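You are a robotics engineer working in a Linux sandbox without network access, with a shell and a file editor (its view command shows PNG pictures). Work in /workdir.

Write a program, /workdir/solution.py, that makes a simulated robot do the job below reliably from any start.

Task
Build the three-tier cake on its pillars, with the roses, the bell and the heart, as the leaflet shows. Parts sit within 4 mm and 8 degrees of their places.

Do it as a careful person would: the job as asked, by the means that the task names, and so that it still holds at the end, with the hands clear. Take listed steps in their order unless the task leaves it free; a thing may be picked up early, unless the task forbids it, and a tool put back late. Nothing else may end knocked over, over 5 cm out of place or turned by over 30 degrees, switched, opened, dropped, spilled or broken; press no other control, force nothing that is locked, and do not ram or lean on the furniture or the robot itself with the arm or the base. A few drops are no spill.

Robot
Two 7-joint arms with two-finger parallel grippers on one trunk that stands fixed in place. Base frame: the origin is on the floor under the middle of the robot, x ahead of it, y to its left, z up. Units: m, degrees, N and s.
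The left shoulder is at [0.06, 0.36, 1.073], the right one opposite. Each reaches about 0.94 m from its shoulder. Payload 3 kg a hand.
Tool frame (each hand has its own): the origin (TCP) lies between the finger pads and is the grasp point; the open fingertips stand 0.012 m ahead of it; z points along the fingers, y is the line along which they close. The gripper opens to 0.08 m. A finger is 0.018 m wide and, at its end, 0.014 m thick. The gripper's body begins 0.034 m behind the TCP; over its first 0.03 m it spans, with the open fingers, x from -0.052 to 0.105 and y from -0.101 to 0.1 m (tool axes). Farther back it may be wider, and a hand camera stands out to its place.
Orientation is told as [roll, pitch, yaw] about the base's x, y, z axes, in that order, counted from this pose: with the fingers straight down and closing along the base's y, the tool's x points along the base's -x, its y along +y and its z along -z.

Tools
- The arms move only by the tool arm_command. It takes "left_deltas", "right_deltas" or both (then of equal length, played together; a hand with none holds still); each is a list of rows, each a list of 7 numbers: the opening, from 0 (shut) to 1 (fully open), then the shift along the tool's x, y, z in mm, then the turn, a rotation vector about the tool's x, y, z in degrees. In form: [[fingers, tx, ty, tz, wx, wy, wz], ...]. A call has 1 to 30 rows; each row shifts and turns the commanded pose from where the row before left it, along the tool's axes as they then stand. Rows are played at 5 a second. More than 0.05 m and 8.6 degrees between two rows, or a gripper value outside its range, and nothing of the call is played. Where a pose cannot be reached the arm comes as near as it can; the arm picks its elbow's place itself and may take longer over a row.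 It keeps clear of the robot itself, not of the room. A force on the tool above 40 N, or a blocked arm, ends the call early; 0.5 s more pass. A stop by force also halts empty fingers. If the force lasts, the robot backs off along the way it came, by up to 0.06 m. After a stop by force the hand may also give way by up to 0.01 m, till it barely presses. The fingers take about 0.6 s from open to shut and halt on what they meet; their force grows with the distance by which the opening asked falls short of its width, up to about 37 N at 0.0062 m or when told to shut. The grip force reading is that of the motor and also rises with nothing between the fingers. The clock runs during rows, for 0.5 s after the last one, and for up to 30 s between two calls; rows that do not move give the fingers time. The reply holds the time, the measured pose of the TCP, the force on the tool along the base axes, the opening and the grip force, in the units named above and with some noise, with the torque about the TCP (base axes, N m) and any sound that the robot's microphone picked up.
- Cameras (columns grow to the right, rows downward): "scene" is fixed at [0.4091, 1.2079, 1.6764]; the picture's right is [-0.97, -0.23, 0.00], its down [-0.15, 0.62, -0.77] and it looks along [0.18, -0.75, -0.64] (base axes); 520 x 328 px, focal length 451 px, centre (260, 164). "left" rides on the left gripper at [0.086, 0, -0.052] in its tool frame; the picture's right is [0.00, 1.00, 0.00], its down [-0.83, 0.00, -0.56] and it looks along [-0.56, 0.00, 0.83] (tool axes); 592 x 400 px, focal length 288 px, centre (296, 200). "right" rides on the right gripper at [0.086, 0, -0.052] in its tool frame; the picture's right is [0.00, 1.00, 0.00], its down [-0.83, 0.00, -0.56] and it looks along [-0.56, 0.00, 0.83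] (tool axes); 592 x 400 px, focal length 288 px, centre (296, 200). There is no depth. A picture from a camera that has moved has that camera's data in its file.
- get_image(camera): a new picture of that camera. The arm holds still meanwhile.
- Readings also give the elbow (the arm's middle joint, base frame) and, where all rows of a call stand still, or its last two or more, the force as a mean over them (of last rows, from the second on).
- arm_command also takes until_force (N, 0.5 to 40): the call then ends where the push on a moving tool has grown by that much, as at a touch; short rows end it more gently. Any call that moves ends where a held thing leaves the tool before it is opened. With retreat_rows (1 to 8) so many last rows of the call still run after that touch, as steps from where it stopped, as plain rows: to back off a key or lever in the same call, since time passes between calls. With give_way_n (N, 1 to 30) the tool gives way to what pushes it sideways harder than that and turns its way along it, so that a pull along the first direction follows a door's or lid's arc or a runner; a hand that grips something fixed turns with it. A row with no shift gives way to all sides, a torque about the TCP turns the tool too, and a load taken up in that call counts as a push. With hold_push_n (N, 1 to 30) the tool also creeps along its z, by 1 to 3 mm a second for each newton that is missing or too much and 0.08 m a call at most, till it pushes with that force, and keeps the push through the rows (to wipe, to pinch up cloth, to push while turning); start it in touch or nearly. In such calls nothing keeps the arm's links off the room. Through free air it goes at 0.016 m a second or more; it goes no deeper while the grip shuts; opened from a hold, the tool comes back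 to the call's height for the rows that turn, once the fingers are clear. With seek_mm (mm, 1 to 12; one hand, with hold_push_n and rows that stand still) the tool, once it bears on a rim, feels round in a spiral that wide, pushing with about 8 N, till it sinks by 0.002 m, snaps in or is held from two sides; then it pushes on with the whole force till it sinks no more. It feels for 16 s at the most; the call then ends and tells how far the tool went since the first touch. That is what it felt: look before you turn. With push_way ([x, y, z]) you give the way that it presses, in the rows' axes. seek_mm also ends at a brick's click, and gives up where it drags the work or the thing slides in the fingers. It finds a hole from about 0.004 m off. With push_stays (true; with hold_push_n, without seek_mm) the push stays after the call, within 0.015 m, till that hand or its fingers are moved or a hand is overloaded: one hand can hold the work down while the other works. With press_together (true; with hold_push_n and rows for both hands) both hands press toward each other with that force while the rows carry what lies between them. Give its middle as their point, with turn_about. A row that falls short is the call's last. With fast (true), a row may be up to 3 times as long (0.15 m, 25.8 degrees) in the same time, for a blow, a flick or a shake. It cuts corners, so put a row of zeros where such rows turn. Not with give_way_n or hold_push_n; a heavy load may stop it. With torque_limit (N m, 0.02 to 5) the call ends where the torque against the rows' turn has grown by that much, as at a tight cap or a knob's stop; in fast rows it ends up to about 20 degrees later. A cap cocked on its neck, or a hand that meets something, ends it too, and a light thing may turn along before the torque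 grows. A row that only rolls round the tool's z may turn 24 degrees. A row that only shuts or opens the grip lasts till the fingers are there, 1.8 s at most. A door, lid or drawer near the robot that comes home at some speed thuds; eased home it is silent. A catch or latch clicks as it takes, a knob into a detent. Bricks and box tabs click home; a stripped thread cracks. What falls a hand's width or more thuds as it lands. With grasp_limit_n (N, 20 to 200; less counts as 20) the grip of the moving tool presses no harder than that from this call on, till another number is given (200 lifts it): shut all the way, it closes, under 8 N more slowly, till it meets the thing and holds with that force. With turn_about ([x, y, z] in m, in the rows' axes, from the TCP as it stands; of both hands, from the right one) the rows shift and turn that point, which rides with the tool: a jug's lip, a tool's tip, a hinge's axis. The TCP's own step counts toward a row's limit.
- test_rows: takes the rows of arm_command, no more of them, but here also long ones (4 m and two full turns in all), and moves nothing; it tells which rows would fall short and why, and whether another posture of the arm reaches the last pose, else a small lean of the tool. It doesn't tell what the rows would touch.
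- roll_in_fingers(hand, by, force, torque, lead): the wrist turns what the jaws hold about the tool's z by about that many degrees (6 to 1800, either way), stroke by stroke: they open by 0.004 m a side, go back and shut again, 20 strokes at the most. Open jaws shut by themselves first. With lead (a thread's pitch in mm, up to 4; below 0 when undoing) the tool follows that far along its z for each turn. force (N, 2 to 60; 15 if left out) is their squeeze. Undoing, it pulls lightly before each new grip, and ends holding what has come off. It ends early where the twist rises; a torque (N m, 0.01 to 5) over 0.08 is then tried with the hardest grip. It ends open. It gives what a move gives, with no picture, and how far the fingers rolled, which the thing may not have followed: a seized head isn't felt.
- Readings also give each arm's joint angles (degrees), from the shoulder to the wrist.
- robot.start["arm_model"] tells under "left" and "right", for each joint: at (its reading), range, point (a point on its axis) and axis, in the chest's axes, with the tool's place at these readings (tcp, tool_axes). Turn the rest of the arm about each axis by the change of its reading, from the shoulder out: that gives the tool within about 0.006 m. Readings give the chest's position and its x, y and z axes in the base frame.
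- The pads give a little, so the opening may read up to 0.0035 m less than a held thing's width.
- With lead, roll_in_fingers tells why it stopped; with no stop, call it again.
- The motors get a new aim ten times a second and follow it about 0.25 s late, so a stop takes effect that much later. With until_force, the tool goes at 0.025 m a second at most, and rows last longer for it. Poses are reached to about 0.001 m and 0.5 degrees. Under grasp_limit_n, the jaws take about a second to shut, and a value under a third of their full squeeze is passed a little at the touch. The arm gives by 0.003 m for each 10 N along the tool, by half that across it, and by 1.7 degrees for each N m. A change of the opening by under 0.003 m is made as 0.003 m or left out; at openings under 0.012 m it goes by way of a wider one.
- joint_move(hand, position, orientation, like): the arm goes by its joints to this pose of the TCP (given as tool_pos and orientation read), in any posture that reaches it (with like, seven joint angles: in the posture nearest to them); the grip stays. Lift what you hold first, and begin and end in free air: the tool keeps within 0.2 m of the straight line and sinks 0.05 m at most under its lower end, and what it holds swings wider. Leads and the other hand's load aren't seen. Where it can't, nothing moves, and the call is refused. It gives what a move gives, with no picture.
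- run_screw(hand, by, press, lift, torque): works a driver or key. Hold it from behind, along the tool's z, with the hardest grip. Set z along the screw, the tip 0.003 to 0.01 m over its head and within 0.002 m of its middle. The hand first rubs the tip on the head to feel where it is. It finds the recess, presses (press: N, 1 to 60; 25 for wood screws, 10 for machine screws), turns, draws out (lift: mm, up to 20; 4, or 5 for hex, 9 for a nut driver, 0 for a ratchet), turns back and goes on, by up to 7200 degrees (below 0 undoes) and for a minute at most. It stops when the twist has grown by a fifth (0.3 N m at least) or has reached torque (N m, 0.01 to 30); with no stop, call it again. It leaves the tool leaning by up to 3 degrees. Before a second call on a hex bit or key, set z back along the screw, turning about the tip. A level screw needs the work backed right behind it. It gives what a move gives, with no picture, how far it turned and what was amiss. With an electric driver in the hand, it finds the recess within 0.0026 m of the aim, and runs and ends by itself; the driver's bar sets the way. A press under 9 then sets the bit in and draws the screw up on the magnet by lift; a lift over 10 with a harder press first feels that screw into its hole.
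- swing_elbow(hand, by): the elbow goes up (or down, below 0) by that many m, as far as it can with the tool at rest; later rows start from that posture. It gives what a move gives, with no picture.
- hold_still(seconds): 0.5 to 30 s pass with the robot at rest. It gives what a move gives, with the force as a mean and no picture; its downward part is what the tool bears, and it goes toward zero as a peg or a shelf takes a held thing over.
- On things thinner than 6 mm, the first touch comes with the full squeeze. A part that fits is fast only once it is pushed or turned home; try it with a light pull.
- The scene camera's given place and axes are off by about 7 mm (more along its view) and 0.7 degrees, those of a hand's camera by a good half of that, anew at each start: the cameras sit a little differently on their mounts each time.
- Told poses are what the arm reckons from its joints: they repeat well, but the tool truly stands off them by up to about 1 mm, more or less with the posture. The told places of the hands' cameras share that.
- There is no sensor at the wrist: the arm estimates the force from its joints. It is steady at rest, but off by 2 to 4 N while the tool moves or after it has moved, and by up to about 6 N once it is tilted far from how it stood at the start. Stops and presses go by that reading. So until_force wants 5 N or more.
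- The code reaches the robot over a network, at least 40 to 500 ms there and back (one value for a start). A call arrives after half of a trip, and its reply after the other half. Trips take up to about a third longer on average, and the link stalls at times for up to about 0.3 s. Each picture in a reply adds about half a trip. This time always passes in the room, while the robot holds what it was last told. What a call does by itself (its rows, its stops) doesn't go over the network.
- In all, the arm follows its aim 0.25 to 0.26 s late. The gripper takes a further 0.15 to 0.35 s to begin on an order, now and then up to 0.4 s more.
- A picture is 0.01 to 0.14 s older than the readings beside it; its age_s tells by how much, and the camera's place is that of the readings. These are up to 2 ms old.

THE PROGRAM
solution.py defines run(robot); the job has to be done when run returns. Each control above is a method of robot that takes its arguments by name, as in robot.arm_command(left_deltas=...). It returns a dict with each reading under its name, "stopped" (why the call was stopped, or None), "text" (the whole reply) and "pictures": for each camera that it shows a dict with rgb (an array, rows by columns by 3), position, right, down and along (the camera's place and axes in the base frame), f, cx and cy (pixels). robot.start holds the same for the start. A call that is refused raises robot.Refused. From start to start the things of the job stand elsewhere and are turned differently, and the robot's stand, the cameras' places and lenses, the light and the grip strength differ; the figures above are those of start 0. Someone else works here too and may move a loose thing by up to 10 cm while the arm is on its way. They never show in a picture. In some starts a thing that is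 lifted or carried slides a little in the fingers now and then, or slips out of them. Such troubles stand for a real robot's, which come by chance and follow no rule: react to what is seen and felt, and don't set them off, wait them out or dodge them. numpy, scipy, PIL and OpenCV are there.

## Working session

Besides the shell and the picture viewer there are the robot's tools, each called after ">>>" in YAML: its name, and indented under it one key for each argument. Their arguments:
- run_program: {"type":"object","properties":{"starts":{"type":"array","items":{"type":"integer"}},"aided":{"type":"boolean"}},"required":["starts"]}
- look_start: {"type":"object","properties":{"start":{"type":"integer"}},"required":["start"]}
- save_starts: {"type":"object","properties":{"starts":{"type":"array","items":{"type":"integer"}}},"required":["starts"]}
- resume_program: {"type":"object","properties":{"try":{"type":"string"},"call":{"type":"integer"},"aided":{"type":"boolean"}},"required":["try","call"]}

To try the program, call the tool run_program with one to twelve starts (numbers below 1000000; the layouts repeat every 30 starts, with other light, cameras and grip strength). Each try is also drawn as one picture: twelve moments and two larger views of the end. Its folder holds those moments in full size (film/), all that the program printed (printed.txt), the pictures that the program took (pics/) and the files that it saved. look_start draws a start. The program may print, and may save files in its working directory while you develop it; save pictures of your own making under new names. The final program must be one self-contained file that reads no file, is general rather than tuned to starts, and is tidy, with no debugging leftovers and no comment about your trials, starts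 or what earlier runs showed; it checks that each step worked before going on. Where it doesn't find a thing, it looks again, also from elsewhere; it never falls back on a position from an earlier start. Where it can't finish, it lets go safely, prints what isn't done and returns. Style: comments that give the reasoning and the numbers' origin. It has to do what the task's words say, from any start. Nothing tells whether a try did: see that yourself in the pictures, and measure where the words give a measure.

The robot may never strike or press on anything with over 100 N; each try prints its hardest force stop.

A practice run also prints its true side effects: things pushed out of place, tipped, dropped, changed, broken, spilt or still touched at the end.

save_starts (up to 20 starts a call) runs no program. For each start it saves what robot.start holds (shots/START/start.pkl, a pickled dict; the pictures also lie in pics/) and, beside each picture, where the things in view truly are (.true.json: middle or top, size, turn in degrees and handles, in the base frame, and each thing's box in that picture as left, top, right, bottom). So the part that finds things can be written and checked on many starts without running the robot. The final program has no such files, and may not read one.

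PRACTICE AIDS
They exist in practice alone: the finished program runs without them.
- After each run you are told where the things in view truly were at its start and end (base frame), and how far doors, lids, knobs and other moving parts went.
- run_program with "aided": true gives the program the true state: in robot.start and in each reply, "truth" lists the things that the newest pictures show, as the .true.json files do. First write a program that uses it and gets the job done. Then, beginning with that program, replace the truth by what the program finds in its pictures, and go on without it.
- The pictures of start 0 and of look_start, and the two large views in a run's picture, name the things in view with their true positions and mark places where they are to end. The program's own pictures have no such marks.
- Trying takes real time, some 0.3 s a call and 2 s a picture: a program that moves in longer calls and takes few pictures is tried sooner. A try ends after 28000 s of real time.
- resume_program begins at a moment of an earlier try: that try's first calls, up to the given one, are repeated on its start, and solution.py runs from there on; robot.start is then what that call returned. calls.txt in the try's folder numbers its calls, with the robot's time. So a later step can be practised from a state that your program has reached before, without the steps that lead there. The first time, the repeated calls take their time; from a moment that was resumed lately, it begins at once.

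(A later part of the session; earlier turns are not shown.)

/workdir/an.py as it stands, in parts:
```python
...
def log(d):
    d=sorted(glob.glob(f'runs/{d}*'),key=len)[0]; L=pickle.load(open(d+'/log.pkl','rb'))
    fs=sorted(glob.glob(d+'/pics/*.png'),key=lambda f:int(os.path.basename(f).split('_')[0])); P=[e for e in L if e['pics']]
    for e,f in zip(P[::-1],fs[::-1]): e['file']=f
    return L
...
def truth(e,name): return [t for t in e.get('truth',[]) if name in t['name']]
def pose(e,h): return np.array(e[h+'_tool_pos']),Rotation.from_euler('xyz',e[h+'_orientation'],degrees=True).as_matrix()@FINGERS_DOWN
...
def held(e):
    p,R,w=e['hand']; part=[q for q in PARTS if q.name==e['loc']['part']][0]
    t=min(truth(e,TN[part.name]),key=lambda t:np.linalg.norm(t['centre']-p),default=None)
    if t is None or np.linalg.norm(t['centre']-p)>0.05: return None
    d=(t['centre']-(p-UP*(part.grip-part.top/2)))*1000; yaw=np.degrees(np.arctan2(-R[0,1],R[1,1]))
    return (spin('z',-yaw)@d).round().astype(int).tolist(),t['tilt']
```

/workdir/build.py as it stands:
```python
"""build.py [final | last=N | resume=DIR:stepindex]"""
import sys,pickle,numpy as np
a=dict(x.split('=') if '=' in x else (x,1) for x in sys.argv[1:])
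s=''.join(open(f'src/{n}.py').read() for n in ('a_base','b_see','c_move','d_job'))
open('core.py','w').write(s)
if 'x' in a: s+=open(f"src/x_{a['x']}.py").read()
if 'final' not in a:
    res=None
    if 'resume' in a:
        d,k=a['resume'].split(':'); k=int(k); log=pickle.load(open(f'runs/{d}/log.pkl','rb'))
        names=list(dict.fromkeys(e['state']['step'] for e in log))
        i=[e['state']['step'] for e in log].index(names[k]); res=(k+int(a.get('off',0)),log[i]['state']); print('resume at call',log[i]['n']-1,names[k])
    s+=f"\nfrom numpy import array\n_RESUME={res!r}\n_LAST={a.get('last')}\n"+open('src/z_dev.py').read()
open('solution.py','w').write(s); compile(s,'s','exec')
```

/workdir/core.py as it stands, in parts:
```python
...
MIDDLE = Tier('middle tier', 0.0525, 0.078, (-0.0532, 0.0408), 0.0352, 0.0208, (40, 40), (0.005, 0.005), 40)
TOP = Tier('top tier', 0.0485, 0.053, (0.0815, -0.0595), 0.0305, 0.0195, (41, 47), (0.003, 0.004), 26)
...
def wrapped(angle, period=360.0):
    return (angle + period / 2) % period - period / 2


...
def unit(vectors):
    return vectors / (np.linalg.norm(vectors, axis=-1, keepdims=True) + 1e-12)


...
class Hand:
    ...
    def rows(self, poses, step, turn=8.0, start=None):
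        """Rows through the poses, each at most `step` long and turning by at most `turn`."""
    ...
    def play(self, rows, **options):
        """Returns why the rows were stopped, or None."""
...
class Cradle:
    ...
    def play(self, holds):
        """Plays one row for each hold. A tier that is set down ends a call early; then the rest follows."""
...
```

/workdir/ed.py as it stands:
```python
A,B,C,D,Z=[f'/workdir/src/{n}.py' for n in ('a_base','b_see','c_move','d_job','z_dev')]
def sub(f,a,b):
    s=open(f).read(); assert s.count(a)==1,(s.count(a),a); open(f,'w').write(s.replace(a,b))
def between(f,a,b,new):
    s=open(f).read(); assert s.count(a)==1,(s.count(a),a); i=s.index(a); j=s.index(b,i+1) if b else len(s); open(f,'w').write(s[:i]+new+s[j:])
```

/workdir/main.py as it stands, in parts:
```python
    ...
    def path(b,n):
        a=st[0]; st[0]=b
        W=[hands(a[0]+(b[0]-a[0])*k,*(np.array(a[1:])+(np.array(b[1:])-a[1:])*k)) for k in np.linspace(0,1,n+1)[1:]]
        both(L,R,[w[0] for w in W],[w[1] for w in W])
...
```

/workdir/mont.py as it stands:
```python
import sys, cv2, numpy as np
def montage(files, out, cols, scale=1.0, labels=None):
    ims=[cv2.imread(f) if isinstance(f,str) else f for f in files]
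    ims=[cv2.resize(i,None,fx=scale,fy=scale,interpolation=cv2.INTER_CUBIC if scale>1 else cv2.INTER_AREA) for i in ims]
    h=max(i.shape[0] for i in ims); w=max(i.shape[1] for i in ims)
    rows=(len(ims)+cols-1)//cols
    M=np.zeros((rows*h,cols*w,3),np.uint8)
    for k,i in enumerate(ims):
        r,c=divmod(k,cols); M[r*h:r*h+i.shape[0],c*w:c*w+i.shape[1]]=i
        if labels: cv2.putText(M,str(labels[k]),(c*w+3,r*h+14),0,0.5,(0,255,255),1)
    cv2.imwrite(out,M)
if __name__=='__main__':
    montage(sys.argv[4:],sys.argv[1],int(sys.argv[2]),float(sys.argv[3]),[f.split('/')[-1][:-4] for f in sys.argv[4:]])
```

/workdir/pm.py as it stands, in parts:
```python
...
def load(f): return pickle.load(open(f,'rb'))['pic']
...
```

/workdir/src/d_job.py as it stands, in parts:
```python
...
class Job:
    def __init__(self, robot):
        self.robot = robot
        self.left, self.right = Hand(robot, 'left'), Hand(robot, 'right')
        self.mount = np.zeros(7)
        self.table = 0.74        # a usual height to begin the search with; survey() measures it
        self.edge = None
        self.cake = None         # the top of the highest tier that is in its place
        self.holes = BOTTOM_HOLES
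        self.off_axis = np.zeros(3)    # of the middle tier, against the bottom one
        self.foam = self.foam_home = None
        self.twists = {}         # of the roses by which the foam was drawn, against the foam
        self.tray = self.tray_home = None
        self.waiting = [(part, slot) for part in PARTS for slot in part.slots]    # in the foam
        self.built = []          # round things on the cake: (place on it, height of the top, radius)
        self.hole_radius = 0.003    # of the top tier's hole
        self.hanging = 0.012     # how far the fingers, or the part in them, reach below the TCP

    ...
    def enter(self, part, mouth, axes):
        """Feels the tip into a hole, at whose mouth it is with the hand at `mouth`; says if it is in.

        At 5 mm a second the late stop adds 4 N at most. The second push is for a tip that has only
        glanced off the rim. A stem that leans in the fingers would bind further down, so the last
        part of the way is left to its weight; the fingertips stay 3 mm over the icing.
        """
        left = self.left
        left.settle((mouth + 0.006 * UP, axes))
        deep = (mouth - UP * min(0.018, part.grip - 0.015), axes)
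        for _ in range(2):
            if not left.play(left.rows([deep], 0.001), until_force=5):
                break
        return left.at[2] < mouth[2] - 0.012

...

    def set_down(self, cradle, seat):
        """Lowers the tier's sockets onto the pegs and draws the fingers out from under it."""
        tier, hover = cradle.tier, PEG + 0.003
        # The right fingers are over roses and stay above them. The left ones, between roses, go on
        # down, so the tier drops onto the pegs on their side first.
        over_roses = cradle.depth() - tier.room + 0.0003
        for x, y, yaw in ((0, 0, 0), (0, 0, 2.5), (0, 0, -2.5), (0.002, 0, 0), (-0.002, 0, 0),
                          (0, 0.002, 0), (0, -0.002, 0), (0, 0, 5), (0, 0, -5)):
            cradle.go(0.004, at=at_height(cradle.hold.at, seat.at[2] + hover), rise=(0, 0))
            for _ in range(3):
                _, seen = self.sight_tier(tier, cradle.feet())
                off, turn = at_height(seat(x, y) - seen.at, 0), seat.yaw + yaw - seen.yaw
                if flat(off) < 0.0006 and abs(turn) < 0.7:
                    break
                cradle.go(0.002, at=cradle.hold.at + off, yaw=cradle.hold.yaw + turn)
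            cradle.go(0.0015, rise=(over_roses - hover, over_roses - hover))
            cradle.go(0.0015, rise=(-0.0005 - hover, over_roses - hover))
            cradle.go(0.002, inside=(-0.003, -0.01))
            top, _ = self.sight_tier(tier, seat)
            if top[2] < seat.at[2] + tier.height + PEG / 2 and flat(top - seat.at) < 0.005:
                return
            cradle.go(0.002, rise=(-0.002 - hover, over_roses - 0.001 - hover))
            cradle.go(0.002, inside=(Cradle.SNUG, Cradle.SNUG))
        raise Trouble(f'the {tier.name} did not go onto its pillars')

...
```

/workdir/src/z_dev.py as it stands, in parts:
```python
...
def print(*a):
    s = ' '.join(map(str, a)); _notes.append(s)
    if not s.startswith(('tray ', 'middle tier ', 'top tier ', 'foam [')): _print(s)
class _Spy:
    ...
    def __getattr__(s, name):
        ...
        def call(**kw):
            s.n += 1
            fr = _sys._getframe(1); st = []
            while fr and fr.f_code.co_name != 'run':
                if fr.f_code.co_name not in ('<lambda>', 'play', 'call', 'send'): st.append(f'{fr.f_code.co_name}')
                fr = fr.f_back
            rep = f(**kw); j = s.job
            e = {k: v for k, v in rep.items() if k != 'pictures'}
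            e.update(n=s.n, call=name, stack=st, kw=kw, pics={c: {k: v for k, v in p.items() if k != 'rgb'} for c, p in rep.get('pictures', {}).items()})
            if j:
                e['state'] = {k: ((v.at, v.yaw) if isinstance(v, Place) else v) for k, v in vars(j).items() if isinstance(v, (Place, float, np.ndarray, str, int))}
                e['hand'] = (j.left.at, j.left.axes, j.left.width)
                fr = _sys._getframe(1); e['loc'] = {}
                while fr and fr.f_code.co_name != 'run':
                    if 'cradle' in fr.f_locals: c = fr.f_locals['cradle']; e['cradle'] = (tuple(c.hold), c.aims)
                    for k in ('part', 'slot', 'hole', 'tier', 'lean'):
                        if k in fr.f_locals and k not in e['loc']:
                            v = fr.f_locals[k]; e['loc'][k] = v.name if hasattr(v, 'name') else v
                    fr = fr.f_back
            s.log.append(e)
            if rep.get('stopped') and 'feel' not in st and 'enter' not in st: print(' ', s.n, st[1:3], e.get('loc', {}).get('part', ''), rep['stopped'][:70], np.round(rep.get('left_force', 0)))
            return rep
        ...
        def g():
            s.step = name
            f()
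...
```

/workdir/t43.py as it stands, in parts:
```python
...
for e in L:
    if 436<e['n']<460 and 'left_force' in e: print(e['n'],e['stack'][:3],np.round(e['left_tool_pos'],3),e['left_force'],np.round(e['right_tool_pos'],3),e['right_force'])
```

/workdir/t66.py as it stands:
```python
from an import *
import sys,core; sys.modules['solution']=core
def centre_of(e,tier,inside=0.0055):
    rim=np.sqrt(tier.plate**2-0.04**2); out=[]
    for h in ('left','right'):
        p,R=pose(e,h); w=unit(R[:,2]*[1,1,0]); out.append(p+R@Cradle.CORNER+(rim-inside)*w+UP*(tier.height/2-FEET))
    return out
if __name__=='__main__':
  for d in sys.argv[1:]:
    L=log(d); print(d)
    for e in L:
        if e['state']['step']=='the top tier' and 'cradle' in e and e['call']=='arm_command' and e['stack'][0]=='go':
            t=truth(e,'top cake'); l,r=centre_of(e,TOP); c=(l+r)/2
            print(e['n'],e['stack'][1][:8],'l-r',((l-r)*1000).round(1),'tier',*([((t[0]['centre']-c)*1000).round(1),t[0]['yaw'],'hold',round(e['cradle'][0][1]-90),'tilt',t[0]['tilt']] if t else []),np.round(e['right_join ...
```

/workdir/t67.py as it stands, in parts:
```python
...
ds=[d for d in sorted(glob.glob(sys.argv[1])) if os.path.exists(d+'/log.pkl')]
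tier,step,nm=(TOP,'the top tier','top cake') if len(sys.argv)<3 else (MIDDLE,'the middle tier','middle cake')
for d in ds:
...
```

```bash
cd /workdir && cat > t70.py <<'E'
from t66 import *
for d in sorted(glob.glob(sys.argv[1])):
    L=pickle.load(open(d+'/log.pkl','rb')); o=d[5:].ljust(13)
    for tier,step,nm in((MIDDLE,'the middle tier','middle cake'),(TOP,'the top tier','top cake')):
        es=[e for e in L if e['state']['step']==step and 'cradle' in e and e['call']=='arm_command']
        a=[i for i,e in enumerate(es) if 'take_up' in e['stack']]; b=[i for i,e in enumerate(es) if 'set_down' in e['stack']]
        if not b: continue
        car=es[a[-1]-1:b[0]+1]; g=[];off=[];F=[];yw=[]
        for e in car:
            l,r=centre_of(e,tier,0.006); wl,wr=[unit(pose(e,h)[1][:,2]*[1,1,0]) for h in('left','right')]; op=unit(wl+wr); ac=unit(wr-wl); t=truth(e,nm)
            g.append((l-r)@ac*1000); F.append(-(np.array(e['left_force'])@wl+np.array(e['right_force'])@wr)/2)
            if t: off.append((t[0]['centre']-(l+r)/2)@op*1000); yw.append(wrapped(t[0]['yaw']-es[b[0]]['cradle'][0][1],90))
        o+=f" | gap {min(g):4.1f}..{max(g):4.1f} F{max(F):2.0f} n{len(a)},{len(b):2d}"+(f" off {off[0]:4.1f}>{off[-1]:4.1f} max {max(off):.1f} yaw {yw[-1]:2.0f}" if off else '')
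    c=[eval(x[x.index('['):])[-1] for x in open(d+'/notes.txt') if x.startswith('centre')]
    print(o,'seen',np.hypot(*np.array(c).T).round(1))
E
python3 t70.py 'runs/066*'
python3 - <<'E'
from an import *
for d in ('066_start99','066_start95','066_start36'):
    L=log(d); print(d)
    idx=[i for i,e in enumerate(L) if 'enter' in e['stack'] and e['stopped'] and e['call']=='arm_command']
    for i in idx:
        e=L[i]; print(e['n'],e['loc'],e['stopped'][:50],e['left_tool_pos'],np.round(e['left_force']),held(e))
E
```

```text
066_start102  | gap -0.7.. 0.6 F 2 n11, 5 off  0.1> 0.3 max 0.9 yaw -1 | gap -1.0.. 0.3 F 2 n11, 5 off  1.6> 1.6 max 2.4 yaw -0 seen [0.6 0.9]
066_start14   | gap -0.7.. 0.5 F 1 n11, 4 off -0.3> 0.5 max 0.7 yaw -0 | gap -0.9.. 1.1 F-1 n11, 5 off  0.5> 1.1 max 1.1 yaw  1 seen [0.6 1. ]
066_start3    | gap -0.3.. 0.5 F 2 n11, 5 off  1.1> 0.4 max 1.3 yaw -1 | gap -0.3.. 0.8 F 1 n11, 5 off  2.2> 0.9 max 2.2 yaw  1 seen [0.3 0.2]
066_start36   | gap -0.7.. 0.5 F 4 n11, 5 off  0.1> 0.2 max 0.4 yaw -0 | gap -0.9.. 0.8 F 5 n11, 5 off  0.8> 0.7 max 1.1 yaw -1 seen [1.1 1. ]
066_start48   | gap -0.8.. 0.6 F 3 n11, 5 off -0.1> 0.2 max 0.3 yaw -1 | gap -1.0.. 0.5 F 1 n11, 4 off -0.5>-0.7 max 0.7 yaw -3 seen [0.8 1.7]
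066_start52   | gap -0.5.. 1.0 F 4 n11, 6 off -0.5> 0.4 max 0.6 yaw  1 | gap -0.5.. 0.5 F 4 n11, 5 off  1.9>-0.1 max 2.1 yaw -2 seen [1.1 0.6]
066_start57   | gap -0.2.. 0.5 F 3 n11, 5 off -0.9> 0.2 max 0.8 yaw  1 | gap -0.6.. 1.2 F 1 n11, 6 off  0.7> 0.8 max 1.6 yaw -3 seen [0.6 1.1]
066_start86   | gap  0.1.. 0.6 F 1 n11, 7 off  0.1> 0.2 max 0.6 yaw -1 | gap -0.5.. 0.5 F-1 n11, 5 off  0.1> 0.7 max 1.4 yaw -0 seen [0.2 0.9]
066_start88   | gap -0.7.. 1.0 F 4 n11, 5 off -0.2> 0.4 max 0.9 yaw -1 | gap -0.8.. 0.2 F 3 n11, 5 off  0.9> 1.6 max 1.9 yaw  4 seen [0.6 1.3]
066_start92   | gap -0.2.. 0.4 F 1 n11, 4 off  0.2>-0.6 max 0.3 yaw -0 | gap -0.6.. 1.2 F 1 n11, 5 off  0.8> 2.3 max 2.3 yaw  3 seen [0.8 2.9]
066_start95   | gap -0.7.. 0.5 F 3 n11, 5 off  0.9>-0.1 max 1.1 yaw -1 | gap -0.1.. 1.0 F 2 n11, 7 off  0.9> 1.4 max 1.5 yaw -4 seen [0.4 0.9]
066_start99   | gap -0.6.. 0.7 F 2 n11, 5 off  0.6> 0.1 max 0.8 yaw  0 | gap -0.1.. 0.5 F 1 n11, 5 off  0.2> 1.2 max 1.2 yaw  0 seen [0.3 1.5]
066_start99
140 {'part': 'long pillar', 'hole': array([0.036, 0.036]), 'lean': 0, 'slot': (0.1173, 0.093)} stopped in row 7 (left hand): the force on the too [0.7821, 0.2457, 0.8829] [ 1. -1.  2.] ([0, 1, -4], 0)
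141 {'part': 'long pillar', 'hole': array([0.036, 0.036]), 'lean': 0, 'slot': (0.1173, 0.093)} stopped in row 10 (left hand): the force on the to [0.782, 0.2457, 0.8744] [ 3.  0. -1.] ([0, 0, -8], 0)
345 {'part': 'small rose', 'hole': array([-0.0475,  0.    ]), 'lean': 0, 'slot': (-0.0587, -0.093)} stopped in row 24 (left hand): the force on the to [0.7023, 0.2074, 0.9063] [2. 3. 0.] None
346 {'part': 'small rose', 'hole': array([-0.0475,  0.    ]), 'lean': 0, 'slot': (-0.0587, -0.093)} stopped in row 1 (left hand): the force on the too [0.7025, 0.2079, 0.9061] [1. 2. 1.] None
364 {'part': 'short pillar', 'hole': array([0.0235, 0.0235]), 'lean': 5, 'slot': (0.0572, -0.093)} stopped in row 14 (left hand): the force on the to [0.7719, 0.2323, 0.9457] [ 2.  2. -2.] None
365 {'part': 'short pillar', 'hole': array([0.0235, 0.0235]), 'lean': 5, 'slot': (0.0572, -0.093)} stopped in row 8 (left hand): the force on the too [0.7719, 0.2323, 0.9403] [ 1. -1.  1.] None
066_start95
66 {'part': 'large rose', 'hole': array([0.072, 0.   ]), 'lean': 2, 'slot': (-0.116, 0.093)} stopped in row 12 (left hand): the force on the to [0.8182, 0.186, 0.8408] [2. 2. 2.] ([0, 1, -9], 1)
85 {'part': 'large rose', 'hole': array([0.   , 0.072]), 'lean': 0, 'slot': (-0.116, 0.031)} stopped in row 15 (left hand): the force on the to [0.753, 0.2672, 0.836] [-0.  2.  1.] ([-1, 1, -10], 4)
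86 {'part': 'large rose', 'hole': array([0.   , 0.072]), 'lean': 0, 'slot': (-0.116, 0.031)} stopped in row 5 (left hand): the force on the too [0.7531, 0.2668, 0.8332] [2. 1. 0.] ([-1, 0, -2], 4)
112 {'part': 'large rose', 'hole': array([ 0.   , -0.072]), 'lean': 0, 'slot': (-0.116, -0.031)} stopped in row 13 (left hand): the force on the to [0.7384, 0.1247, 0.8389] [1. 0. 3.] ([-1, 0, -12], 2)
186 {'part': 'long pillar', 'hole': array([-0.036,  0.036]), 'lean': 8, 'slot': (0.1173, -0.031)} stopped in row 15 (left hand): the force on the to [0.714, 0.2357, 0.8759] [ 2.  0. -2.] ([-1, 0, -14], 3)
187 {'part': 'long pillar', 'hole': array([-0.036,  0.036]), 'lean': 8, 'slot': (0.1173, -0.031)} stopped in row 12 (left hand): the force on the to [0.7133, 0.2359, 0.8673] [-0.  0.  1.] ([-2, 0, -9], 4)
394 {'part': 'short pillar', 'hole': array([-0.0235,  0.0235]), 'lean': 0, 'slot': (0.0572, 0.031)} stopped in row 16 (left hand): the force on the to [0.7243, 0.219, 0.9482] [-1.  3.  2.] ([0, 0, -17], 0)
066_start36
85 {'part': 'large rose', 'hole': array([0.   , 0.072]), 'lean': 0, 'slot': (-0.116, 0.031)} stopped in row 16 (left hand): the force on the to [0.7254, 0.2847, 0.8338] [1. 2. 0.] ([0, -1, -14], 4)
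86 {'part': 'large rose', 'hole': array([0.   , 0.072]), 'lean': 0, 'slot': (-0.116, 0.031)} stopped in row 4 (left hand): the force on the too [0.7262, 0.2845, 0.8329] [1. 2. 1.] ([1, 1, -1], 4)
167 {'part': 'long pillar', 'hole': array([ 0.036, -0.036]), 'lean': 0, 'slot': (0.1173, 0.031)} stopped in row 13 (left hand): the force on the to [0.7473, 0.1724, 0.8755] [-0.  1.  4.] ([-2, 0, -10], 3)
327 {'part': 'small rose', 'hole': array([ 0.    , -0.0475]), 'lean': 0, 'slot': (-0.0587, -0.031)} stopped in row 6 (left hand): the force on the too [0.7089, 0.168, 0.9291] [1. 3. 3.] ([0, 0, -6], 1)
347 {'part': 'small rose', 'hole': array([-0.0475,  0.    ]), 'lean': 0, 'slot': (-0.0587, -0.093)} stopped in row 17 (left hand): the force on the to [0.6687, 0.2227, 0.9173] [0. 0. 3.] None
```

```bash
cd /workdir && cat runs/060_start99/printed.txt | head; grep -n -i "40 N\|force" runs/060_start99/calls.txt | head -20 | cut -c1-200; sed -n 1,3p runs/060_start99/calls.txt | cut -c1-200; sed -n 136,175p runs/060_start99/calls.txt | cut -c1-130
```

```text
The long pillar has missed its hole and is aimed again.
The long pillar has missed its hole and is aimed again.
The long pillar has missed its hole and is aimed again.
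The cake is built.
1 1.9 s arm_command
2 3.7 s arm_command
3 3.8 s get_image
136 183.5 s arm_command
137 185.6 s arm_command
138 188.0 s arm_command
139 188.1 s get_image
140 191.1 s arm_command
141 191.2 s get_image
142 192.0 s arm_command
143 192.9 s arm_command
144 196.6 s arm_command
145 197.9 s arm_command
146 199.1 s arm_command
147 200.1 s arm_command
148 200.1 s get_image
149 201.0 s arm_command
150 201.9 s arm_command
151 205.4 s arm_command
152 207.0 s arm_command
153 208.1 s arm_command
154 209.3 s arm_command
155 209.3 s get_image
156 210.2 s arm_command
157 211.1 s arm_command
158 211.8 s arm_command
159 217.1 s arm_command
160 218.7 s arm_command
161 219.8 s arm_command
162 221.2 s arm_command
163 221.2 s get_image
164 224.1 s arm_command
165 224.1 s get_image
166 226.3 s arm_command
167 226.4 s get_image
168 227.3 s arm_command
169 229.5 s arm_command
170 231.6 s arm_command
171 233.5 s arm_command
172 233.6 s get_image
173 236.6 s arm_command
174 236.6 s get_image
175 237.7 s arm_command
```

```bash
cd /workdir && python3 - <<'E'
from ed import *
sub(D,'''        At 5 mm a second the late stop adds 4 N at most. The second push is for a tip that has only
        glanced off the rim. A stem that leans in the fingers would bind further down, so the last
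        part of the way is left to its weight; the fingertips stay 3 mm over the icing.
''','''        At 5 mm a second the late stop adds 4 N at most. A tip may only have glanced off the rim, and
        a joint's friction may pass for a touch, so a stop counts once the next push gains little.
        A stem that leans in the fingers would bind further down, so the last part of the way is
        left to its weight; the fingertips stay 3 mm over the icing.
''')
sub(D,'''        for _ in range(2):
            if not left.play(left.rows([deep], 0.001), until_force=5):
                break
''','''        for push in range(4):
            before = left.at[2]
            if not left.play(left.rows([deep], 0.001), until_force=5) or (push and before - left.at[2] < 0.003):
                break
''')
E
python3 - <<'E'
import pickle,glob,os,numpy as np,sys,core
sys.modules['solution']=core
seen={}
for d in sorted(glob.glob('runs/0*')):
    if not os.path.exists(d+'/log.pkl'): continue
    try: L=pickle.load(open(d+'/log.pkl','rb'))
    except Exception: continue
    if len(L)<250 or 'state' not in L[0] or L[0]['state'].get('step')!='finding the bottom tier': continue
    out=[]
    for k in('cake','foam'):
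        es=[e for e in L if k in e['state'] and e['state']['step'] not in('finding the bottom tier',) ]
        for a,b in zip(es,es[1:]):
            s=b['state'][k][0][:2]-a['state'][k][0][:2]
            if np.linalg.norm(s)>0.012 and (k=='cake' or b['state']['step'] not in('drawing the foam nearer','putting the foam back','taking the hand away')): out.append((k,b['state']['step'],b['n'],s.round(3).tolist()))
    c=[e for e in L if 'cake' in e['state']][-1]['state']['cake']
    seen[d]=(out,c[0][:2].round(3),round(c[1]))
print(len(seen), len({d.split('start')[1] for d in seen}))
for d,(o,c,y) in seen.items():
    if o or not(0.705<c[0]<0.765 and 0.185<c[1]<0.24): print(d,c,y,o)
E
```

```text
99 68
runs/022_start0 [0.715 0.183] 3 []
runs/026_start0 [0.714 0.184] 3 []
runs/026_start25 [0.765 0.181] 2 [('foam', 'the bell', 47, [-0.01, -0.032])]
runs/032_start0 [0.712 0.182] 3 []
runs/033_start0 [0.714 0.184] 3 []
runs/033_start10 [0.737 0.202] 13 [('foam', 'the bell', 37, [-0.006, -0.021])]
runs/033_start16 [0.741 0.186] 8 [('foam', 'the bell', 36, [-0.008, -0.027])]
runs/033_start25 [0.765 0.182] 3 [('foam', 'the bell', 40, [-0.008, -0.027])]
runs/033_start3 [0.761 0.195] 2 [('foam', 'the bell', 36, [-0.003, -0.014])]
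runs/039_start60 [0.716 0.184] 2 []
runs/046_start0 [0.715 0.183] 3 []
runs/048_start16 [0.841 0.195] 9 [('cake', 'the bell', 121, [0.098, 0.008])]
runs/050_start85 [0.765 0.185] 2 [('foam', 'the bell', 37, [-0.001, -0.015])]
```

```bash
cd /workdir && python3 build.py final && awk 'length>120' solution.py | wc -l && wc -l solution.py && rm -rf src_067 && cp -r src src_067 && grep -n "truth\|open(\|pickle\|_RESUME" solution.py; diff <(cat src_060/{a_base,b_see,c_move,d_job}.py) solution.py | grep -c '^[<>]'; df -h /workdir | tail -1
```

```text
0
1693 solution.py
75
/dev/vda        252G  2.8G   79G   4% /
```

>>> run_program:
  starts: [108,109,110,111,112,113,114,115,116,117,118,119]

```text
start 108: the program ran to its end; ended at 865 s after 530 calls; force stops 0; side effects: none; picture: runs/067_start108/film.png
truly, at the start (base frame, m): bottom cake tier middle [0.729, 0.215, 0.773], turned -87.0 degrees; middle cake tier middle [0.782, 0.604, 0.794], turned -107.0 degrees; top cake tier middle [0.883, 0.47, 0.792], turned -107.0 degrees; large sugar rose middle [0.579, -0.046, 0.766], turned -85.0 degrees; small sugar rose middle [0.636, -0.041, 0.764], turned -85.0 degrees; short pillar middle [0.751, -0.031, 0.78], turned -85.0 degrees; long pillar middle [0.811, -0.026, 0.789], turned -85.0 degrees; large sugar rose middle [0.584, -0.108, 0.766], turned -85.0 degrees; small sugar rose middle [0.641, -0.103, 0.764], turned -85.0 degrees; short pillar middle [0.756, -0.093, 0.78], turned -85.0 degrees; long pillar middle [0.816, -0.088, 0.789], turned -85.0 degrees; large sugar rose middle [0.589, -0.17, 0.766], turned -85.0 degrees; small sugar rose middle [0.646, -0.164, 0.764], turned -85.0 degrees; short pillar middle [0.762, -0.155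, 0.78], turned -85.0 degrees; long pillar middle [0.821, -0.15, 0.789], turned -85.0 degrees; large sugar rose middle [0.594, -0.232, 0.766], turned -85.0 degrees
truly, at the end (base frame, m): bottom cake tier middle [0.729, 0.215, 0.773], turned -87.0 degrees; middle cake tier middle [0.729, 0.216, 0.868], turned -87.0 degrees; top cake tier middle [0.731, 0.216, 0.949], turned -87.0 degrees; large sugar rose middle [0.725, 0.287, 0.806], turned -86.0 degrees; small sugar rose middle [0.726, 0.264, 0.893], turned -87.0 degrees; short pillar middle [0.705, 0.238, 0.895], turned -88.0 degrees; long pillar middle [0.691, 0.249, 0.802], turned -87.0 degrees; large sugar rose middle [0.657, 0.211, 0.806], turned -87.0 degrees; small sugar rose middle [0.682, 0.213, 0.893], turned -87.0 degrees; heart topper middle [0.731, 0.216, 0.982], turned -86.0 degrees
The cake is built.

start 109: the program ran to its end; ended at 976 s after 531 calls; force stops 0; side effects: none; picture: runs/067_start109/film.png
truly, at the start (base frame, m): bottom cake tier middle [0.745, 0.204, 0.773], turned -76.0 degrees; middle cake tier middle [0.664, 0.59, 0.794], turned -80.0 degrees; top cake tier middle [0.815, 0.515, 0.792], turned -80.0 degrees; large sugar rose middle [0.601, -0.017, 0.766], turned -92.0 degrees; small sugar rose middle [0.659, -0.019, 0.764], turned -92.0 degrees; short pillar middle [0.775, -0.023, 0.78], turned -92.0 degrees; long pillar middle [0.834, -0.025, 0.789], turned -92.0 degrees; large sugar rose middle [0.599, -0.079, 0.766], turned -92.0 degrees; small sugar rose middle [0.656, -0.081, 0.764], turned -92.0 degrees; short pillar middle [0.772, -0.085, 0.78], turned -92.0 degrees; long pillar middle [0.832, -0.087, 0.789], turned -92.0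 degrees; large sugar rose middle [0.597, -0.141, 0.766], turned -92.0 degrees; small sugar rose middle [0.654, -0.143, 0.764], turned -92.0 degrees; short pillar middle [0.77, -0.146, 0.78], turned -92.0 degrees; long pillar middle [0.83, -0.148, 0.789], turned -92.0 degrees; large sugar rose middle [0.595, -0.203, 0.766], turned -92.0 degrees
truly, at the end (base frame, m): bottom cake tier middle [0.745, 0.204, 0.773], turned -76.0 degrees; middle cake tier middle [0.746, 0.203, 0.868], turned -76.0 degrees; top cake tier middle [0.745, 0.203, 0.949], turned -74.0 degrees; long pillar middle [0.771, 0.247, 0.802], turned -75.0 degrees; large sugar rose middle [0.728, 0.274, 0.806], turned -77.0 degrees; small sugar rose middle [0.734, 0.249, 0.893], turned -75.0 degrees; short pillar middle [0.717, 0.22, 0.895], turned -76.0 degrees; large sugar rose middle [0.762, 0.134, 0.806], turned -76.0 degrees; long pillar middle [0.701, 0.23, 0.802], turned -76.0 degrees; large sugar rose middle [0.675, 0.187, 0.806], turned -77.0 degrees; small sugar rose middle [0.701, 0.191, 0.893], turned -76.0 degrees; short pillar middle [0.762, 0.232, 0.895], turned -77.0 degrees; heart topper middle [0.745, 0.203, 0.982], turned -76.0 degrees
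The cake is built.

start 110: the program ran to its end; ended at 861 s after 528 calls; force stops 0; side effects: none; picture: runs/067_start110/film.png
truly, at the start (base frame, m): bottom cake tier middle [0.747, 0.235, 0.773], turned -92.0 degrees; middle cake tier middle [0.661, 0.569, 0.794], turned -86.0 degrees; top cake tier middle [0.802, 0.478, 0.792], turned -86.0 degrees; large sugar rose middle [0.582, -0.005, 0.766], turned -91.0 degrees; small sugar rose middle [0.639, -0.005, 0.764], turned -91.0 degrees; short pillar middle [0.755, -0.007, 0.78], turned -91.0 degrees; long pillar middle [0.815, -0.007, 0.789], turned -91.0 degrees; large sugar rose middle [0.581, -0.067, 0.766], turned -91.0 degrees; small sugar rose middle [0.638, -0.067, 0.764], turned -91.0 degrees; short pillar middle [0.754, -0.069, 0.78], turned -91.0 degrees; long pillar middle [0.814, -0.069, 0.789], turned -91.0 degrees; large sugar rose middle [0.58, -0.129, 0.766], turned -91.0 degrees; small sugar rose middle [0.637, -0.129, 0.764], turned -91.0 degrees; short pillar middle [0.753, -0.131, 0.78], turned -91.0 degrees; long pillar middle [0.813, -0.131, 0.789], turned -91.0 degrees; large sugar rose middle [0.58, -0.191, 0.766], turned -91.0 degrees
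truly, at the end (base frame, m): bottom cake tier middle [0.747, 0.235, 0.773], turned -92.0 degrees; middle cake tier middle [0.746, 0.235, 0.868], turned -94.0 degrees; top cake tier middle [0.747, 0.234, 0.949], turned -94.0 degrees; large sugar rose middle [0.744, 0.163, 0.806], turned -92.0 degrees; small sugar rose middle [0.743, 0.187, 0.893], turned -94.0 degrees; large sugar rose middle [0.675, 0.237, 0.806], turned -92.0 degrees; small sugar rose middle [0.699, 0.238, 0.893], turned -93.0 degrees; heart topper middle [0.747, 0.234, 0.982], turned -95.0 degrees
The cake is built.

start 111: the program ran to its end; ended at 1298 s after 695 calls; force stops 0; side effects: none; picture: runs/067_start111/film.png
truly, at the start (base frame, m): bottom cake tier middle [0.761, 0.201, 0.773], turned -87.0 degrees; middle cake tier middle [0.705, 0.556, 0.794], turned -87.0 degrees; top cake tier middle [0.846, 0.464, 0.792], turned -87.0 degrees; large sugar rose middle [0.595, -0.026, 0.766], turned -84.0 degrees; small sugar rose middle [0.652, -0.019, 0.764], turned -84.0 degrees; short pillar middle [0.767, -0.007, 0.78], turned -84.0 degrees; long pillar middle [0.827, -0.001, 0.789], turned -84.0 degrees; large sugar rose middle [0.601, -0.087, 0.766], turned -84.0 degrees; small sugar rose middle [0.658, -0.081, 0.764], turned -84.0 degrees; short pillar middle [0.774, -0.069, 0.78], turned -84.0 degrees; long pillar middle [0.833, -0.062, 0.789], turned -84.0 degrees; large sugar rose middle [0.608, -0.149, 0.766], turned -84.0 degrees; small sugar rose middle [0.665, -0.142, 0.764], turned -84.0 degrees; short pillar middle [0.78, -0.13, 0.78], turned -84.0 degrees; long pillar middle [0.84, -0.124, 0.789], turned -84.0 degrees; large sugar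 rose middle [0.614, -0.211, 0.766], turned -84.0 degrees
truly, at the end (base frame, m): bottom cake tier middle [0.761, 0.201, 0.773], turned -87.0 degrees; middle cake tier middle [0.762, 0.202, 0.868], turned -88.0 degrees; top cake tier middle [0.761, 0.203, 0.949], turned -88.0 degrees; large sugar rose middle [0.833, 0.205, 0.806], turned -87.0 degrees; long pillar middle [0.799, 0.167, 0.802], turned -86.0 degrees; large sugar rose middle [0.765, 0.13, 0.806], turned -88.0 degrees; small sugar rose middle [0.763, 0.154, 0.893], turned -28.0 degrees; short pillar middle [0.739, 0.178, 0.895], turned -88.0 degrees; large sugar rose middle [0.689, 0.197, 0.806], turned -88.0 degrees; small sugar rose middle [0.715, 0.2, 0.893], turned -88.0 degrees; heart topper middle [0.761, 0.203, 0.982], turned -87.0 degrees
The bell has missed its hole and is aimed again.
It is looked for: the bell has slipped out.
It is looked for: the left hand has lost its part.
The cake is built.

start 112: the program ran to its end; ended at 850 s after 528 calls; force stops 1, the hardest at 40 N; side effects: none; picture: runs/067_start112/film.png
truly, at the start (base frame, m): bottom cake tier middle [0.746, 0.192, 0.773], turned -90.0 degrees; middle cake tier middle [0.768, 0.584, 0.794], turned -81.0 degrees; top cake tier middle [0.916, 0.506, 0.792], turned -81.0 degrees; large sugar rose middle [0.599, -0.022, 0.766], turned -87.0 degrees; small sugar rose middle [0.656, -0.018, 0.764], turned -87.0 degrees; short pillar middle [0.772, -0.011, 0.78], turned -87.0 degrees; long pillar middle [0.832, -0.008, 0.789], turned -87.0 degrees; large sugar rose middle [0.603, -0.084, 0.766], turned -87.0 degrees; small sugar rose middle [0.66, -0.08, 0.764], turned -87.0 degrees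; short pillar middle [0.776, -0.073, 0.78], turned -87.0 degrees; long pillar middle [0.836, -0.07, 0.789], turned -87.0 degrees; large sugar rose middle [0.606, -0.146, 0.766], turned -87.0 degrees; small sugar rose middle [0.664, -0.142, 0.764], turned -87.0 degrees; short pillar middle [0.78, -0.135, 0.78], turned -87.0 degrees; long pillar middle [0.839, -0.132, 0.789], turned -87.0 degrees; large sugar rose middle [0.61, -0.208, 0.766], turned -87.0 degrees
truly, at the end (base frame, m): bottom cake tier middle [0.746, 0.192, 0.773], turned -90.0 degrees; middle cake tier middle [0.746, 0.19, 0.868], turned -90.0 degrees; top cake tier middle [0.748, 0.19, 0.949], turned -89.0 degrees; large sugar rose middle [0.745, 0.264, 0.806], turned -90.0 degrees; small sugar rose middle [0.746, 0.237, 0.893], turned -90.0 degrees; short pillar middle [0.723, 0.213, 0.895], turned -90.0 degrees; long pillar middle [0.782, 0.156, 0.802], turned -89.0 degrees; large sugar rose middle [0.746, 0.12, 0.806], turned -90.0 degrees; long pillar middle [0.71, 0.227, 0.802], turned -89.0 degrees; large sugar rose middle [0.674, 0.192, 0.806], turned -87.0 degrees; small sugar rose middle [0.699, 0.19, 0.893], turned -90.0 degrees; heart topper middle [0.748, 0.19, 0.982], turned -91.0 degrees
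The cake is built.

start 113: the program ran to its end; ended at 1057 s after 526 calls; force stops 0; side effects: none; picture: runs/067_start113/film.png
truly, at the start (base frame, m): bottom cake tier middle [0.745, 0.206, 0.773], turned -93.0 degrees; middle cake tier middle [0.702, 0.557, 0.794], turned -100.0 degrees; top cake tier middle [0.819, 0.436, 0.792], turned -100.0 degrees; large sugar rose middle [0.592, -0.018, 0.766], turned -86.0 degrees; small sugar rose middle [0.649, -0.014, 0.764], turned -86.0 degrees; short pillar middle [0.765, -0.007, 0.78], turned -86.0 degrees; long pillar middle [0.824, -0.003, 0.789], turned -86.0 degrees; large sugar rose middle [0.596, -0.08, 0.766], turned -86.0 degrees; small sugar rose middle [0.653, -0.076, 0.764], turned -86.0 degrees; short pillar middle [0.768, -0.068, 0.78], turned -86.0 degrees; long pillar middle [0.828, -0.065, 0.789], turned -86.0 degrees; large sugar rose middle [0.599, -0.142, 0.766], turned -86.0 degrees; small sugar rose middle [0.656, -0.137, 0.764], turned -86.0 degrees; short pillar middle [0.772, -0.13, 0.78], turned -86.0 degrees; long pillar middle [0.832, -0.127, 0.789], turned -86.0 degrees; large sugar rose middle [0.603, -0.204, 0.766], turned -86.0 degrees
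truly, at the end (base frame, m): bottom cake tier middle [0.745, 0.206, 0.773], turned -93.0 degrees; middle cake tier middle [0.744, 0.208, 0.868], turned -92.0 degrees; top cake tier middle [0.744, 0.208, 0.949], turned -90.0 degrees; large sugar rose middle [0.817, 0.203, 0.806], turned -94.0 degrees; large sugar rose middle [0.749, 0.278, 0.806], turned -92.0 degrees; small sugar rose middle [0.746, 0.255, 0.893], turned -93.0 degrees; short pillar middle [0.722, 0.232, 0.895], turned -93.0 degrees; long pillar middle [0.779, 0.169, 0.802], turned -93.0 degrees; large sugar rose middle [0.741, 0.135, 0.806], turned -93.0 degrees; long pillar middle [0.71, 0.245, 0.802], turned -96.0 degrees; large sugar rose middle [0.673, 0.21, 0.806], turned -93.0 degrees; small sugar rose middle [0.697, 0.209, 0.893], turned -93.0 degrees; heart topper middle [0.744, 0.207, 0.982], turned -93.0 degrees
The cake is built.

start 114: the program ran to its end; ended at 887 s after 526 calls; force stops 0; side effects: none; picture: runs/067_start114/film.png
truly, at the start (base frame, m): bottom cake tier middle [0.743, 0.218, 0.773], turned -91.0 degrees; middle cake tier middle [0.672, 0.57, 0.794], turned -69.0 degrees; top cake tier middle [0.834, 0.525, 0.792], turned -69.0 degrees; large sugar rose middle [0.578, -0.028, 0.766], turned -84.0 degrees; small sugar rose middle [0.635, -0.021, 0.764], turned -84.0 degrees; short pillar middle [0.75, -0.008, 0.78], turned -84.0 degrees; long pillar middle [0.81, -0.002, 0.789], turned -84.0 degrees; large sugar rose middle [0.585, -0.09, 0.766], turned -84.0 degrees; small sugar rose middle [0.642, -0.083, 0.764], turned -84.0 degrees; short pillar middle [0.757, -0.07, 0.78], turned -84.0 degrees; long pillar middle [0.817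, -0.063, 0.789], turned -84.0 degrees; large sugar rose middle [0.592, -0.152, 0.766], turned -84.0 degrees; small sugar rose middle [0.649, -0.145, 0.764], turned -84.0 degrees; short pillar middle [0.764, -0.132, 0.78], turned -84.0 degrees; long pillar middle [0.824, -0.125, 0.789], turned -84.0 degrees; large sugar rose middle [0.599, -0.213, 0.766], turned -84.0 degrees
truly, at the end (base frame, m): bottom cake tier middle [0.743, 0.218, 0.773], turned -91.0 degrees; middle cake tier middle [0.743, 0.218, 0.868], turned -91.0 degrees; top cake tier middle [0.742, 0.218, 0.949], turned -89.0 degrees; large sugar rose middle [0.815, 0.216, 0.806], turned -91.0 degrees; large sugar rose middle [0.744, 0.289, 0.806], turned -90.0 degrees; small sugar rose middle [0.743, 0.265, 0.893], turned -91.0 degrees; short pillar middle [0.719, 0.241, 0.895], turned -92.0 degrees; long pillar middle [0.778, 0.181, 0.802], turned -93.0 degrees; large sugar rose middle [0.741, 0.145, 0.806], turned -91.0 degrees; long pillar middle [0.708, 0.254, 0.802], turned -90.0 degrees; large sugar rose middle [0.67, 0.22, 0.806], turned -91.0 degrees; small sugar rose middle [0.695, 0.218, 0.893], turned -91.0 degrees; heart topper middle [0.741, 0.218, 0.982], turned -91.0 degrees
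The cake is built.

start 115: the program ran to its end; ended at 877 s after 560 calls; force stops 0; side effects: none; picture: runs/067_start115/film.png
truly, at the start (base frame, m): bottom cake tier middle [0.765, 0.182, 0.773], turned -88.0 degrees; middle cake tier middle [0.718, 0.537, 0.794], turned -76.0 degrees; top cake tier middle [0.874, 0.473, 0.792], turned -76.0 degrees; large sugar rose middle [0.596, -0.003, 0.766], turned -90.0 degrees; small sugar rose middle [0.653, -0.002, 0.764], turned -90.0 degrees; short pillar middle [0.769, -0.002, 0.78], turned -90.0 degrees; long pillar middle [0.829, -0.002, 0.789], turned -90.0 degrees; large sugar rose middle [0.596, -0.065, 0.766], turned -90.0 degrees; small sugar rose middle [0.653, -0.064, 0.764], turned -90.0 degrees; short pillar middle [0.769, -0.064, 0.78], turned -90.0 degrees; long pillar middle [0.829, -0.064, 0.789], turned -90.0 degrees; large sugar rose middle [0.596, -0.127, 0.766], turned -90.0 degrees; small sugar rose middle [0.653, -0.126, 0.764], turned -90.0 degrees; short pillar middle [0.769, -0.126, 0.78], turned -90.0 degrees; long pillar middle [0.829, -0.126, 0.789], turned -90.0 degrees; large sugar rose middle [0.596, -0.189, 0.766], turned -90.0 degrees
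truly, at the end (base frame, m): bottom cake tier middle [0.766, 0.179, 0.773], turned -88.0 degrees; middle cake tier middle [0.767, 0.18, 0.868], turned -89.0 degrees; top cake tier middle [0.767, 0.181, 0.949], turned -86.0 degrees; large sugar rose middle [0.763, 0.252, 0.806], turned -88.0 degrees; small sugar rose middle [0.767, 0.227, 0.893], turned -89.0 degrees; short pillar middle [0.743, 0.203, 0.895], turned -90.0 degrees; long pillar middle [0.804, 0.144, 0.802], turned -88.0 degrees; large sugar rose middle [0.77, 0.107, 0.806], turned -87.0 degrees; long pillar middle [0.73, 0.215, 0.802], turned -92.0 degrees; large sugar rose middle [0.694, 0.177, 0.806], turned -88.0 degrees; small sugar rose middle [0.72, 0.18, 0.893], turned -85.0 degrees; long pillar middle [0.732, 0.143, 0.802], turned -84.0 degrees; heart topper middle [0.768, 0.181, 0.982], turned -87.0 degrees
The cake is built.

start 116: the program ran to its end; ended at 904 s after 531 calls; force stops 0; side effects: none; picture: runs/067_start116/film.png
truly, at the start (base frame, m): bottom cake tier middle [0.73, 0.197, 0.773], turned -93.0 degrees; middle cake tier middle [0.672, 0.537, 0.794], turned -68.0 degrees; top cake tier middle [0.835, 0.495, 0.792], turned -68.0 degrees; large sugar rose middle [0.605, -0.038, 0.766], turned -86.0 degrees; small sugar rose middle [0.662, -0.033, 0.764], turned -86.0 degrees; short pillar middle [0.778, -0.025, 0.78], turned -86.0 degrees; long pillar middle [0.838, -0.02, 0.789], turned -86.0 degrees; large sugar rose middle [0.61, -0.1, 0.766], turned -86.0 degrees; small sugar rose middle [0.667, -0.095, 0.764], turned -86.0 degrees; short pillar middle [0.782, -0.087, 0.78], turned -86.0 degrees; long pillar middle [0.842, -0.082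, 0.789], turned -86.0 degrees; large sugar rose middle [0.614, -0.162, 0.766], turned -86.0 degrees; small sugar rose middle [0.671, -0.157, 0.764], turned -86.0 degrees; short pillar middle [0.787, -0.148, 0.78], turned -86.0 degrees; long pillar middle [0.847, -0.144, 0.789], turned -86.0 degrees; large sugar rose middle [0.619, -0.224, 0.766], turned -86.0 degrees
truly, at the end (base frame, m): bottom cake tier middle [0.73, 0.197, 0.773], turned -93.0 degrees; middle cake tier middle [0.732, 0.196, 0.868], turned -93.0 degrees; top cake tier middle [0.733, 0.196, 0.949], turned -92.0 degrees; large sugar rose middle [0.725, 0.125, 0.806], turned -94.0 degrees; large sugar rose middle [0.658, 0.201, 0.806], turned -93.0 degrees; small sugar rose middle [0.684, 0.198, 0.893], turned -94.0 degrees; heart topper middle [0.733, 0.196, 0.982], turned -92.0 degrees
The cake is built.

start 117: the program ran to its end; ended at 1100 s after 541 calls; force stops 0; side effects: none; picture: runs/067_start117/film.png
truly, at the start (base frame, m): bottom cake tier middle [0.757, 0.196, 0.773], turned -89.0 degrees; middle cake tier middle [0.65, 0.52, 0.794], turned -87.0 degrees; top cake tier middle [0.79, 0.427, 0.792], turned -87.0 degrees; large sugar rose middle [0.618, -0.003, 0.766], turned -91.0 degrees; small sugar rose middle [0.675, -0.003, 0.764], turned -91.0 degrees; short pillar middle [0.791, -0.006, 0.78], turned -91.0 degrees; long pillar middle [0.851, -0.007, 0.789], turned -91.0 degrees; large sugar rose middle [0.616, -0.065, 0.766], turned -91.0 degrees; small sugar rose middle [0.673, -0.065, 0.764], turned -91.0 degrees; short pillar middle [0.789, -0.068, 0.78], turned -91.0 degrees; long pillar middle [0.849, -0.069, 0.789], turned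 -91.0 degrees; large sugar rose middle [0.615, -0.127, 0.766], turned -91.0 degrees; small sugar rose middle [0.672, -0.127, 0.764], turned -91.0 degrees; short pillar middle [0.788, -0.13, 0.78], turned -91.0 degrees; long pillar middle [0.848, -0.131, 0.789], turned -91.0 degrees; large sugar rose middle [0.614, -0.189, 0.766], turned -91.0 degrees
truly, at the end (base frame, m): bottom cake tier middle [0.757, 0.196, 0.773], turned -89.0 degrees; middle cake tier middle [0.758, 0.196, 0.868], turned -90.0 degrees; top cake tier middle [0.759, 0.196, 0.949], turned -89.0 degrees; short pillar middle [0.734, 0.219, 0.895], turned -89.0 degrees; long pillar middle [0.794, 0.161, 0.802], turned -89.0 degrees; large sugar rose middle [0.758, 0.125, 0.806], turned -89.0 degrees; small sugar rose middle [0.758, 0.148, 0.893], turned -89.0 degrees; short pillar middle [0.735, 0.172, 0.895], turned -91.0 degrees; large sugar rose middle [0.686, 0.195, 0.806], turned -88.0 degrees; small sugar rose middle [0.71, 0.196, 0.893], turned -89.0 degrees; long pillar middle [0.722, 0.159, 0.802], turned -85.0 degrees; heart topper middle [0.76, 0.196, 0.982], turned -89.0 degrees
The cake is built.

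start 118: the program ran to its end; ended at 1137 s after 639 calls; force stops 0; side effects: none; picture: runs/067_start118/film.png
truly, at the start (base frame, m): bottom cake tier middle [0.715, 0.194, 0.773], turned -99.0 degrees; middle cake tier middle [0.742, 0.598, 0.794], turned -106.0 degrees; top cake tier middle [0.845, 0.466, 0.792], turned -106.0 degrees; large sugar rose middle [0.587, -0.024, 0.766], turned -86.0 degrees; small sugar rose middle [0.644, -0.02, 0.764], turned -86.0 degrees; short pillar middle [0.76, -0.012, 0.78], turned -86.0 degrees; long pillar middle [0.82, -0.008, 0.789], turned -86.0 degrees; large sugar rose middle [0.591, -0.086, 0.766], turned -86.0 degrees; small sugar rose middle [0.648, -0.081, 0.764], turned -86.0 degrees; short pillar middle [0.764, -0.074, 0.78], turned -86.0 degrees; long pillar middle [0.824, -0.07, 0.789], turned -86.0 degrees; large sugar rose middle [0.595, -0.148, 0.766], turned -86.0 degrees; small sugar rose middle [0.652, -0.143, 0.764], turned -86.0 degrees; short pillar middle [0.768, -0.136, 0.78], turned -86.0 degrees; long pillar middle [0.828, -0.132, 0.789], turned -86.0 degrees; large sugar rose middle [0.599, -0.21, 0.766], turned -86.0 degrees
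truly, at the end (base frame, m): bottom cake tier middle [0.715, 0.194, 0.773], turned -99.0 degrees; middle cake tier middle [0.715, 0.193, 0.868], turned -98.0 degrees; top cake tier middle [0.715, 0.193, 0.949], turned -95.0 degrees; large sugar rose middle [0.727, 0.265, 0.806], turned -100.0 degrees; long pillar middle [0.745, 0.152, 0.802], turned -96.0 degrees; large sugar rose middle [0.705, 0.123, 0.806], turned -99.0 degrees; long pillar middle [0.685, 0.234, 0.802], turned -98.0 degrees; large sugar rose middle [0.644, 0.204, 0.806], turned -99.0 degrees; heart topper middle [0.715, 0.193, 0.982], turned -98.0 degrees
It is looked for: the left hand has lost its part.
The cake is built.

start 119: the program ran to its end; ended at 916 s after 522 calls; force stops 0; side effects: none; picture: runs/067_start119/film.png
truly, at the start (base frame, m): bottom cake tier middle [0.723, 0.192, 0.773], turned -86.0 degrees; middle cake tier middle [0.69, 0.528, 0.794], turned -91.0 degrees; top cake tier middle [0.823, 0.426, 0.792], turned -91.0 degrees; large sugar rose middle [0.576, -0.013, 0.766], turned -91.0 degrees; small sugar rose middle [0.633, -0.013, 0.764], turned -91.0 degrees; short pillar middle [0.749, -0.014, 0.78], turned -91.0 degrees; long pillar middle [0.809, -0.015, 0.789], turned -91.0 degrees; large sugar rose middle [0.575, -0.075, 0.766], turned -91.0 degrees; small sugar rose middle [0.633, -0.075, 0.764], turned -91.0 degrees; short pillar middle [0.749, -0.076, 0.78], turned -91.0 degrees; long pillar middle [0.809, -0.077, 0.789], turned -91.0 degrees; large sugar rose middle [0.575, -0.137, 0.766], turned -91.0 degrees; small sugar rose middle [0.632, -0.137, 0.764], turned -91.0 degrees; short pillar middle [0.748, -0.138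, 0.78], turned -91.0 degrees; long pillar middle [0.808, -0.139, 0.789], turned -91.0 degrees; large sugar rose middle [0.574, -0.199, 0.766], turned -91.0 degrees
truly, at the end (base frame, m): bottom cake tier middle [0.723, 0.192, 0.773], turned -86.0 degrees; middle cake tier middle [0.722, 0.191, 0.868], turned -86.0 degrees; top cake tier middle [0.722, 0.191, 0.949], turned -82.0 degrees; large sugar rose middle [0.728, 0.121, 0.806], turned -86.0 degrees; large sugar rose middle [0.651, 0.187, 0.806], turned -86.0 degrees; small sugar rose middle [0.675, 0.188, 0.893], turned -85.0 degrees; heart topper middle [0.722, 0.191, 0.982], turned -86.0 degrees
The cake is built.
```

```bash
cd /workdir && python3 build.py final && cmp solution.py runs/067_start111/solution.py && echo same && ls runs/067_start111/film | tr '\n' ' '; ls runs/067_start111/pics | wc -l
```

```text
same
00_0s.png 01_37s.png 02_86s.png 03_123s.png 04_199s.png 05_280s.png 06_437s.png 07_611s.png 08_767s.png 09_900s.png 10_1110s.png 11_1298s.png 376
```

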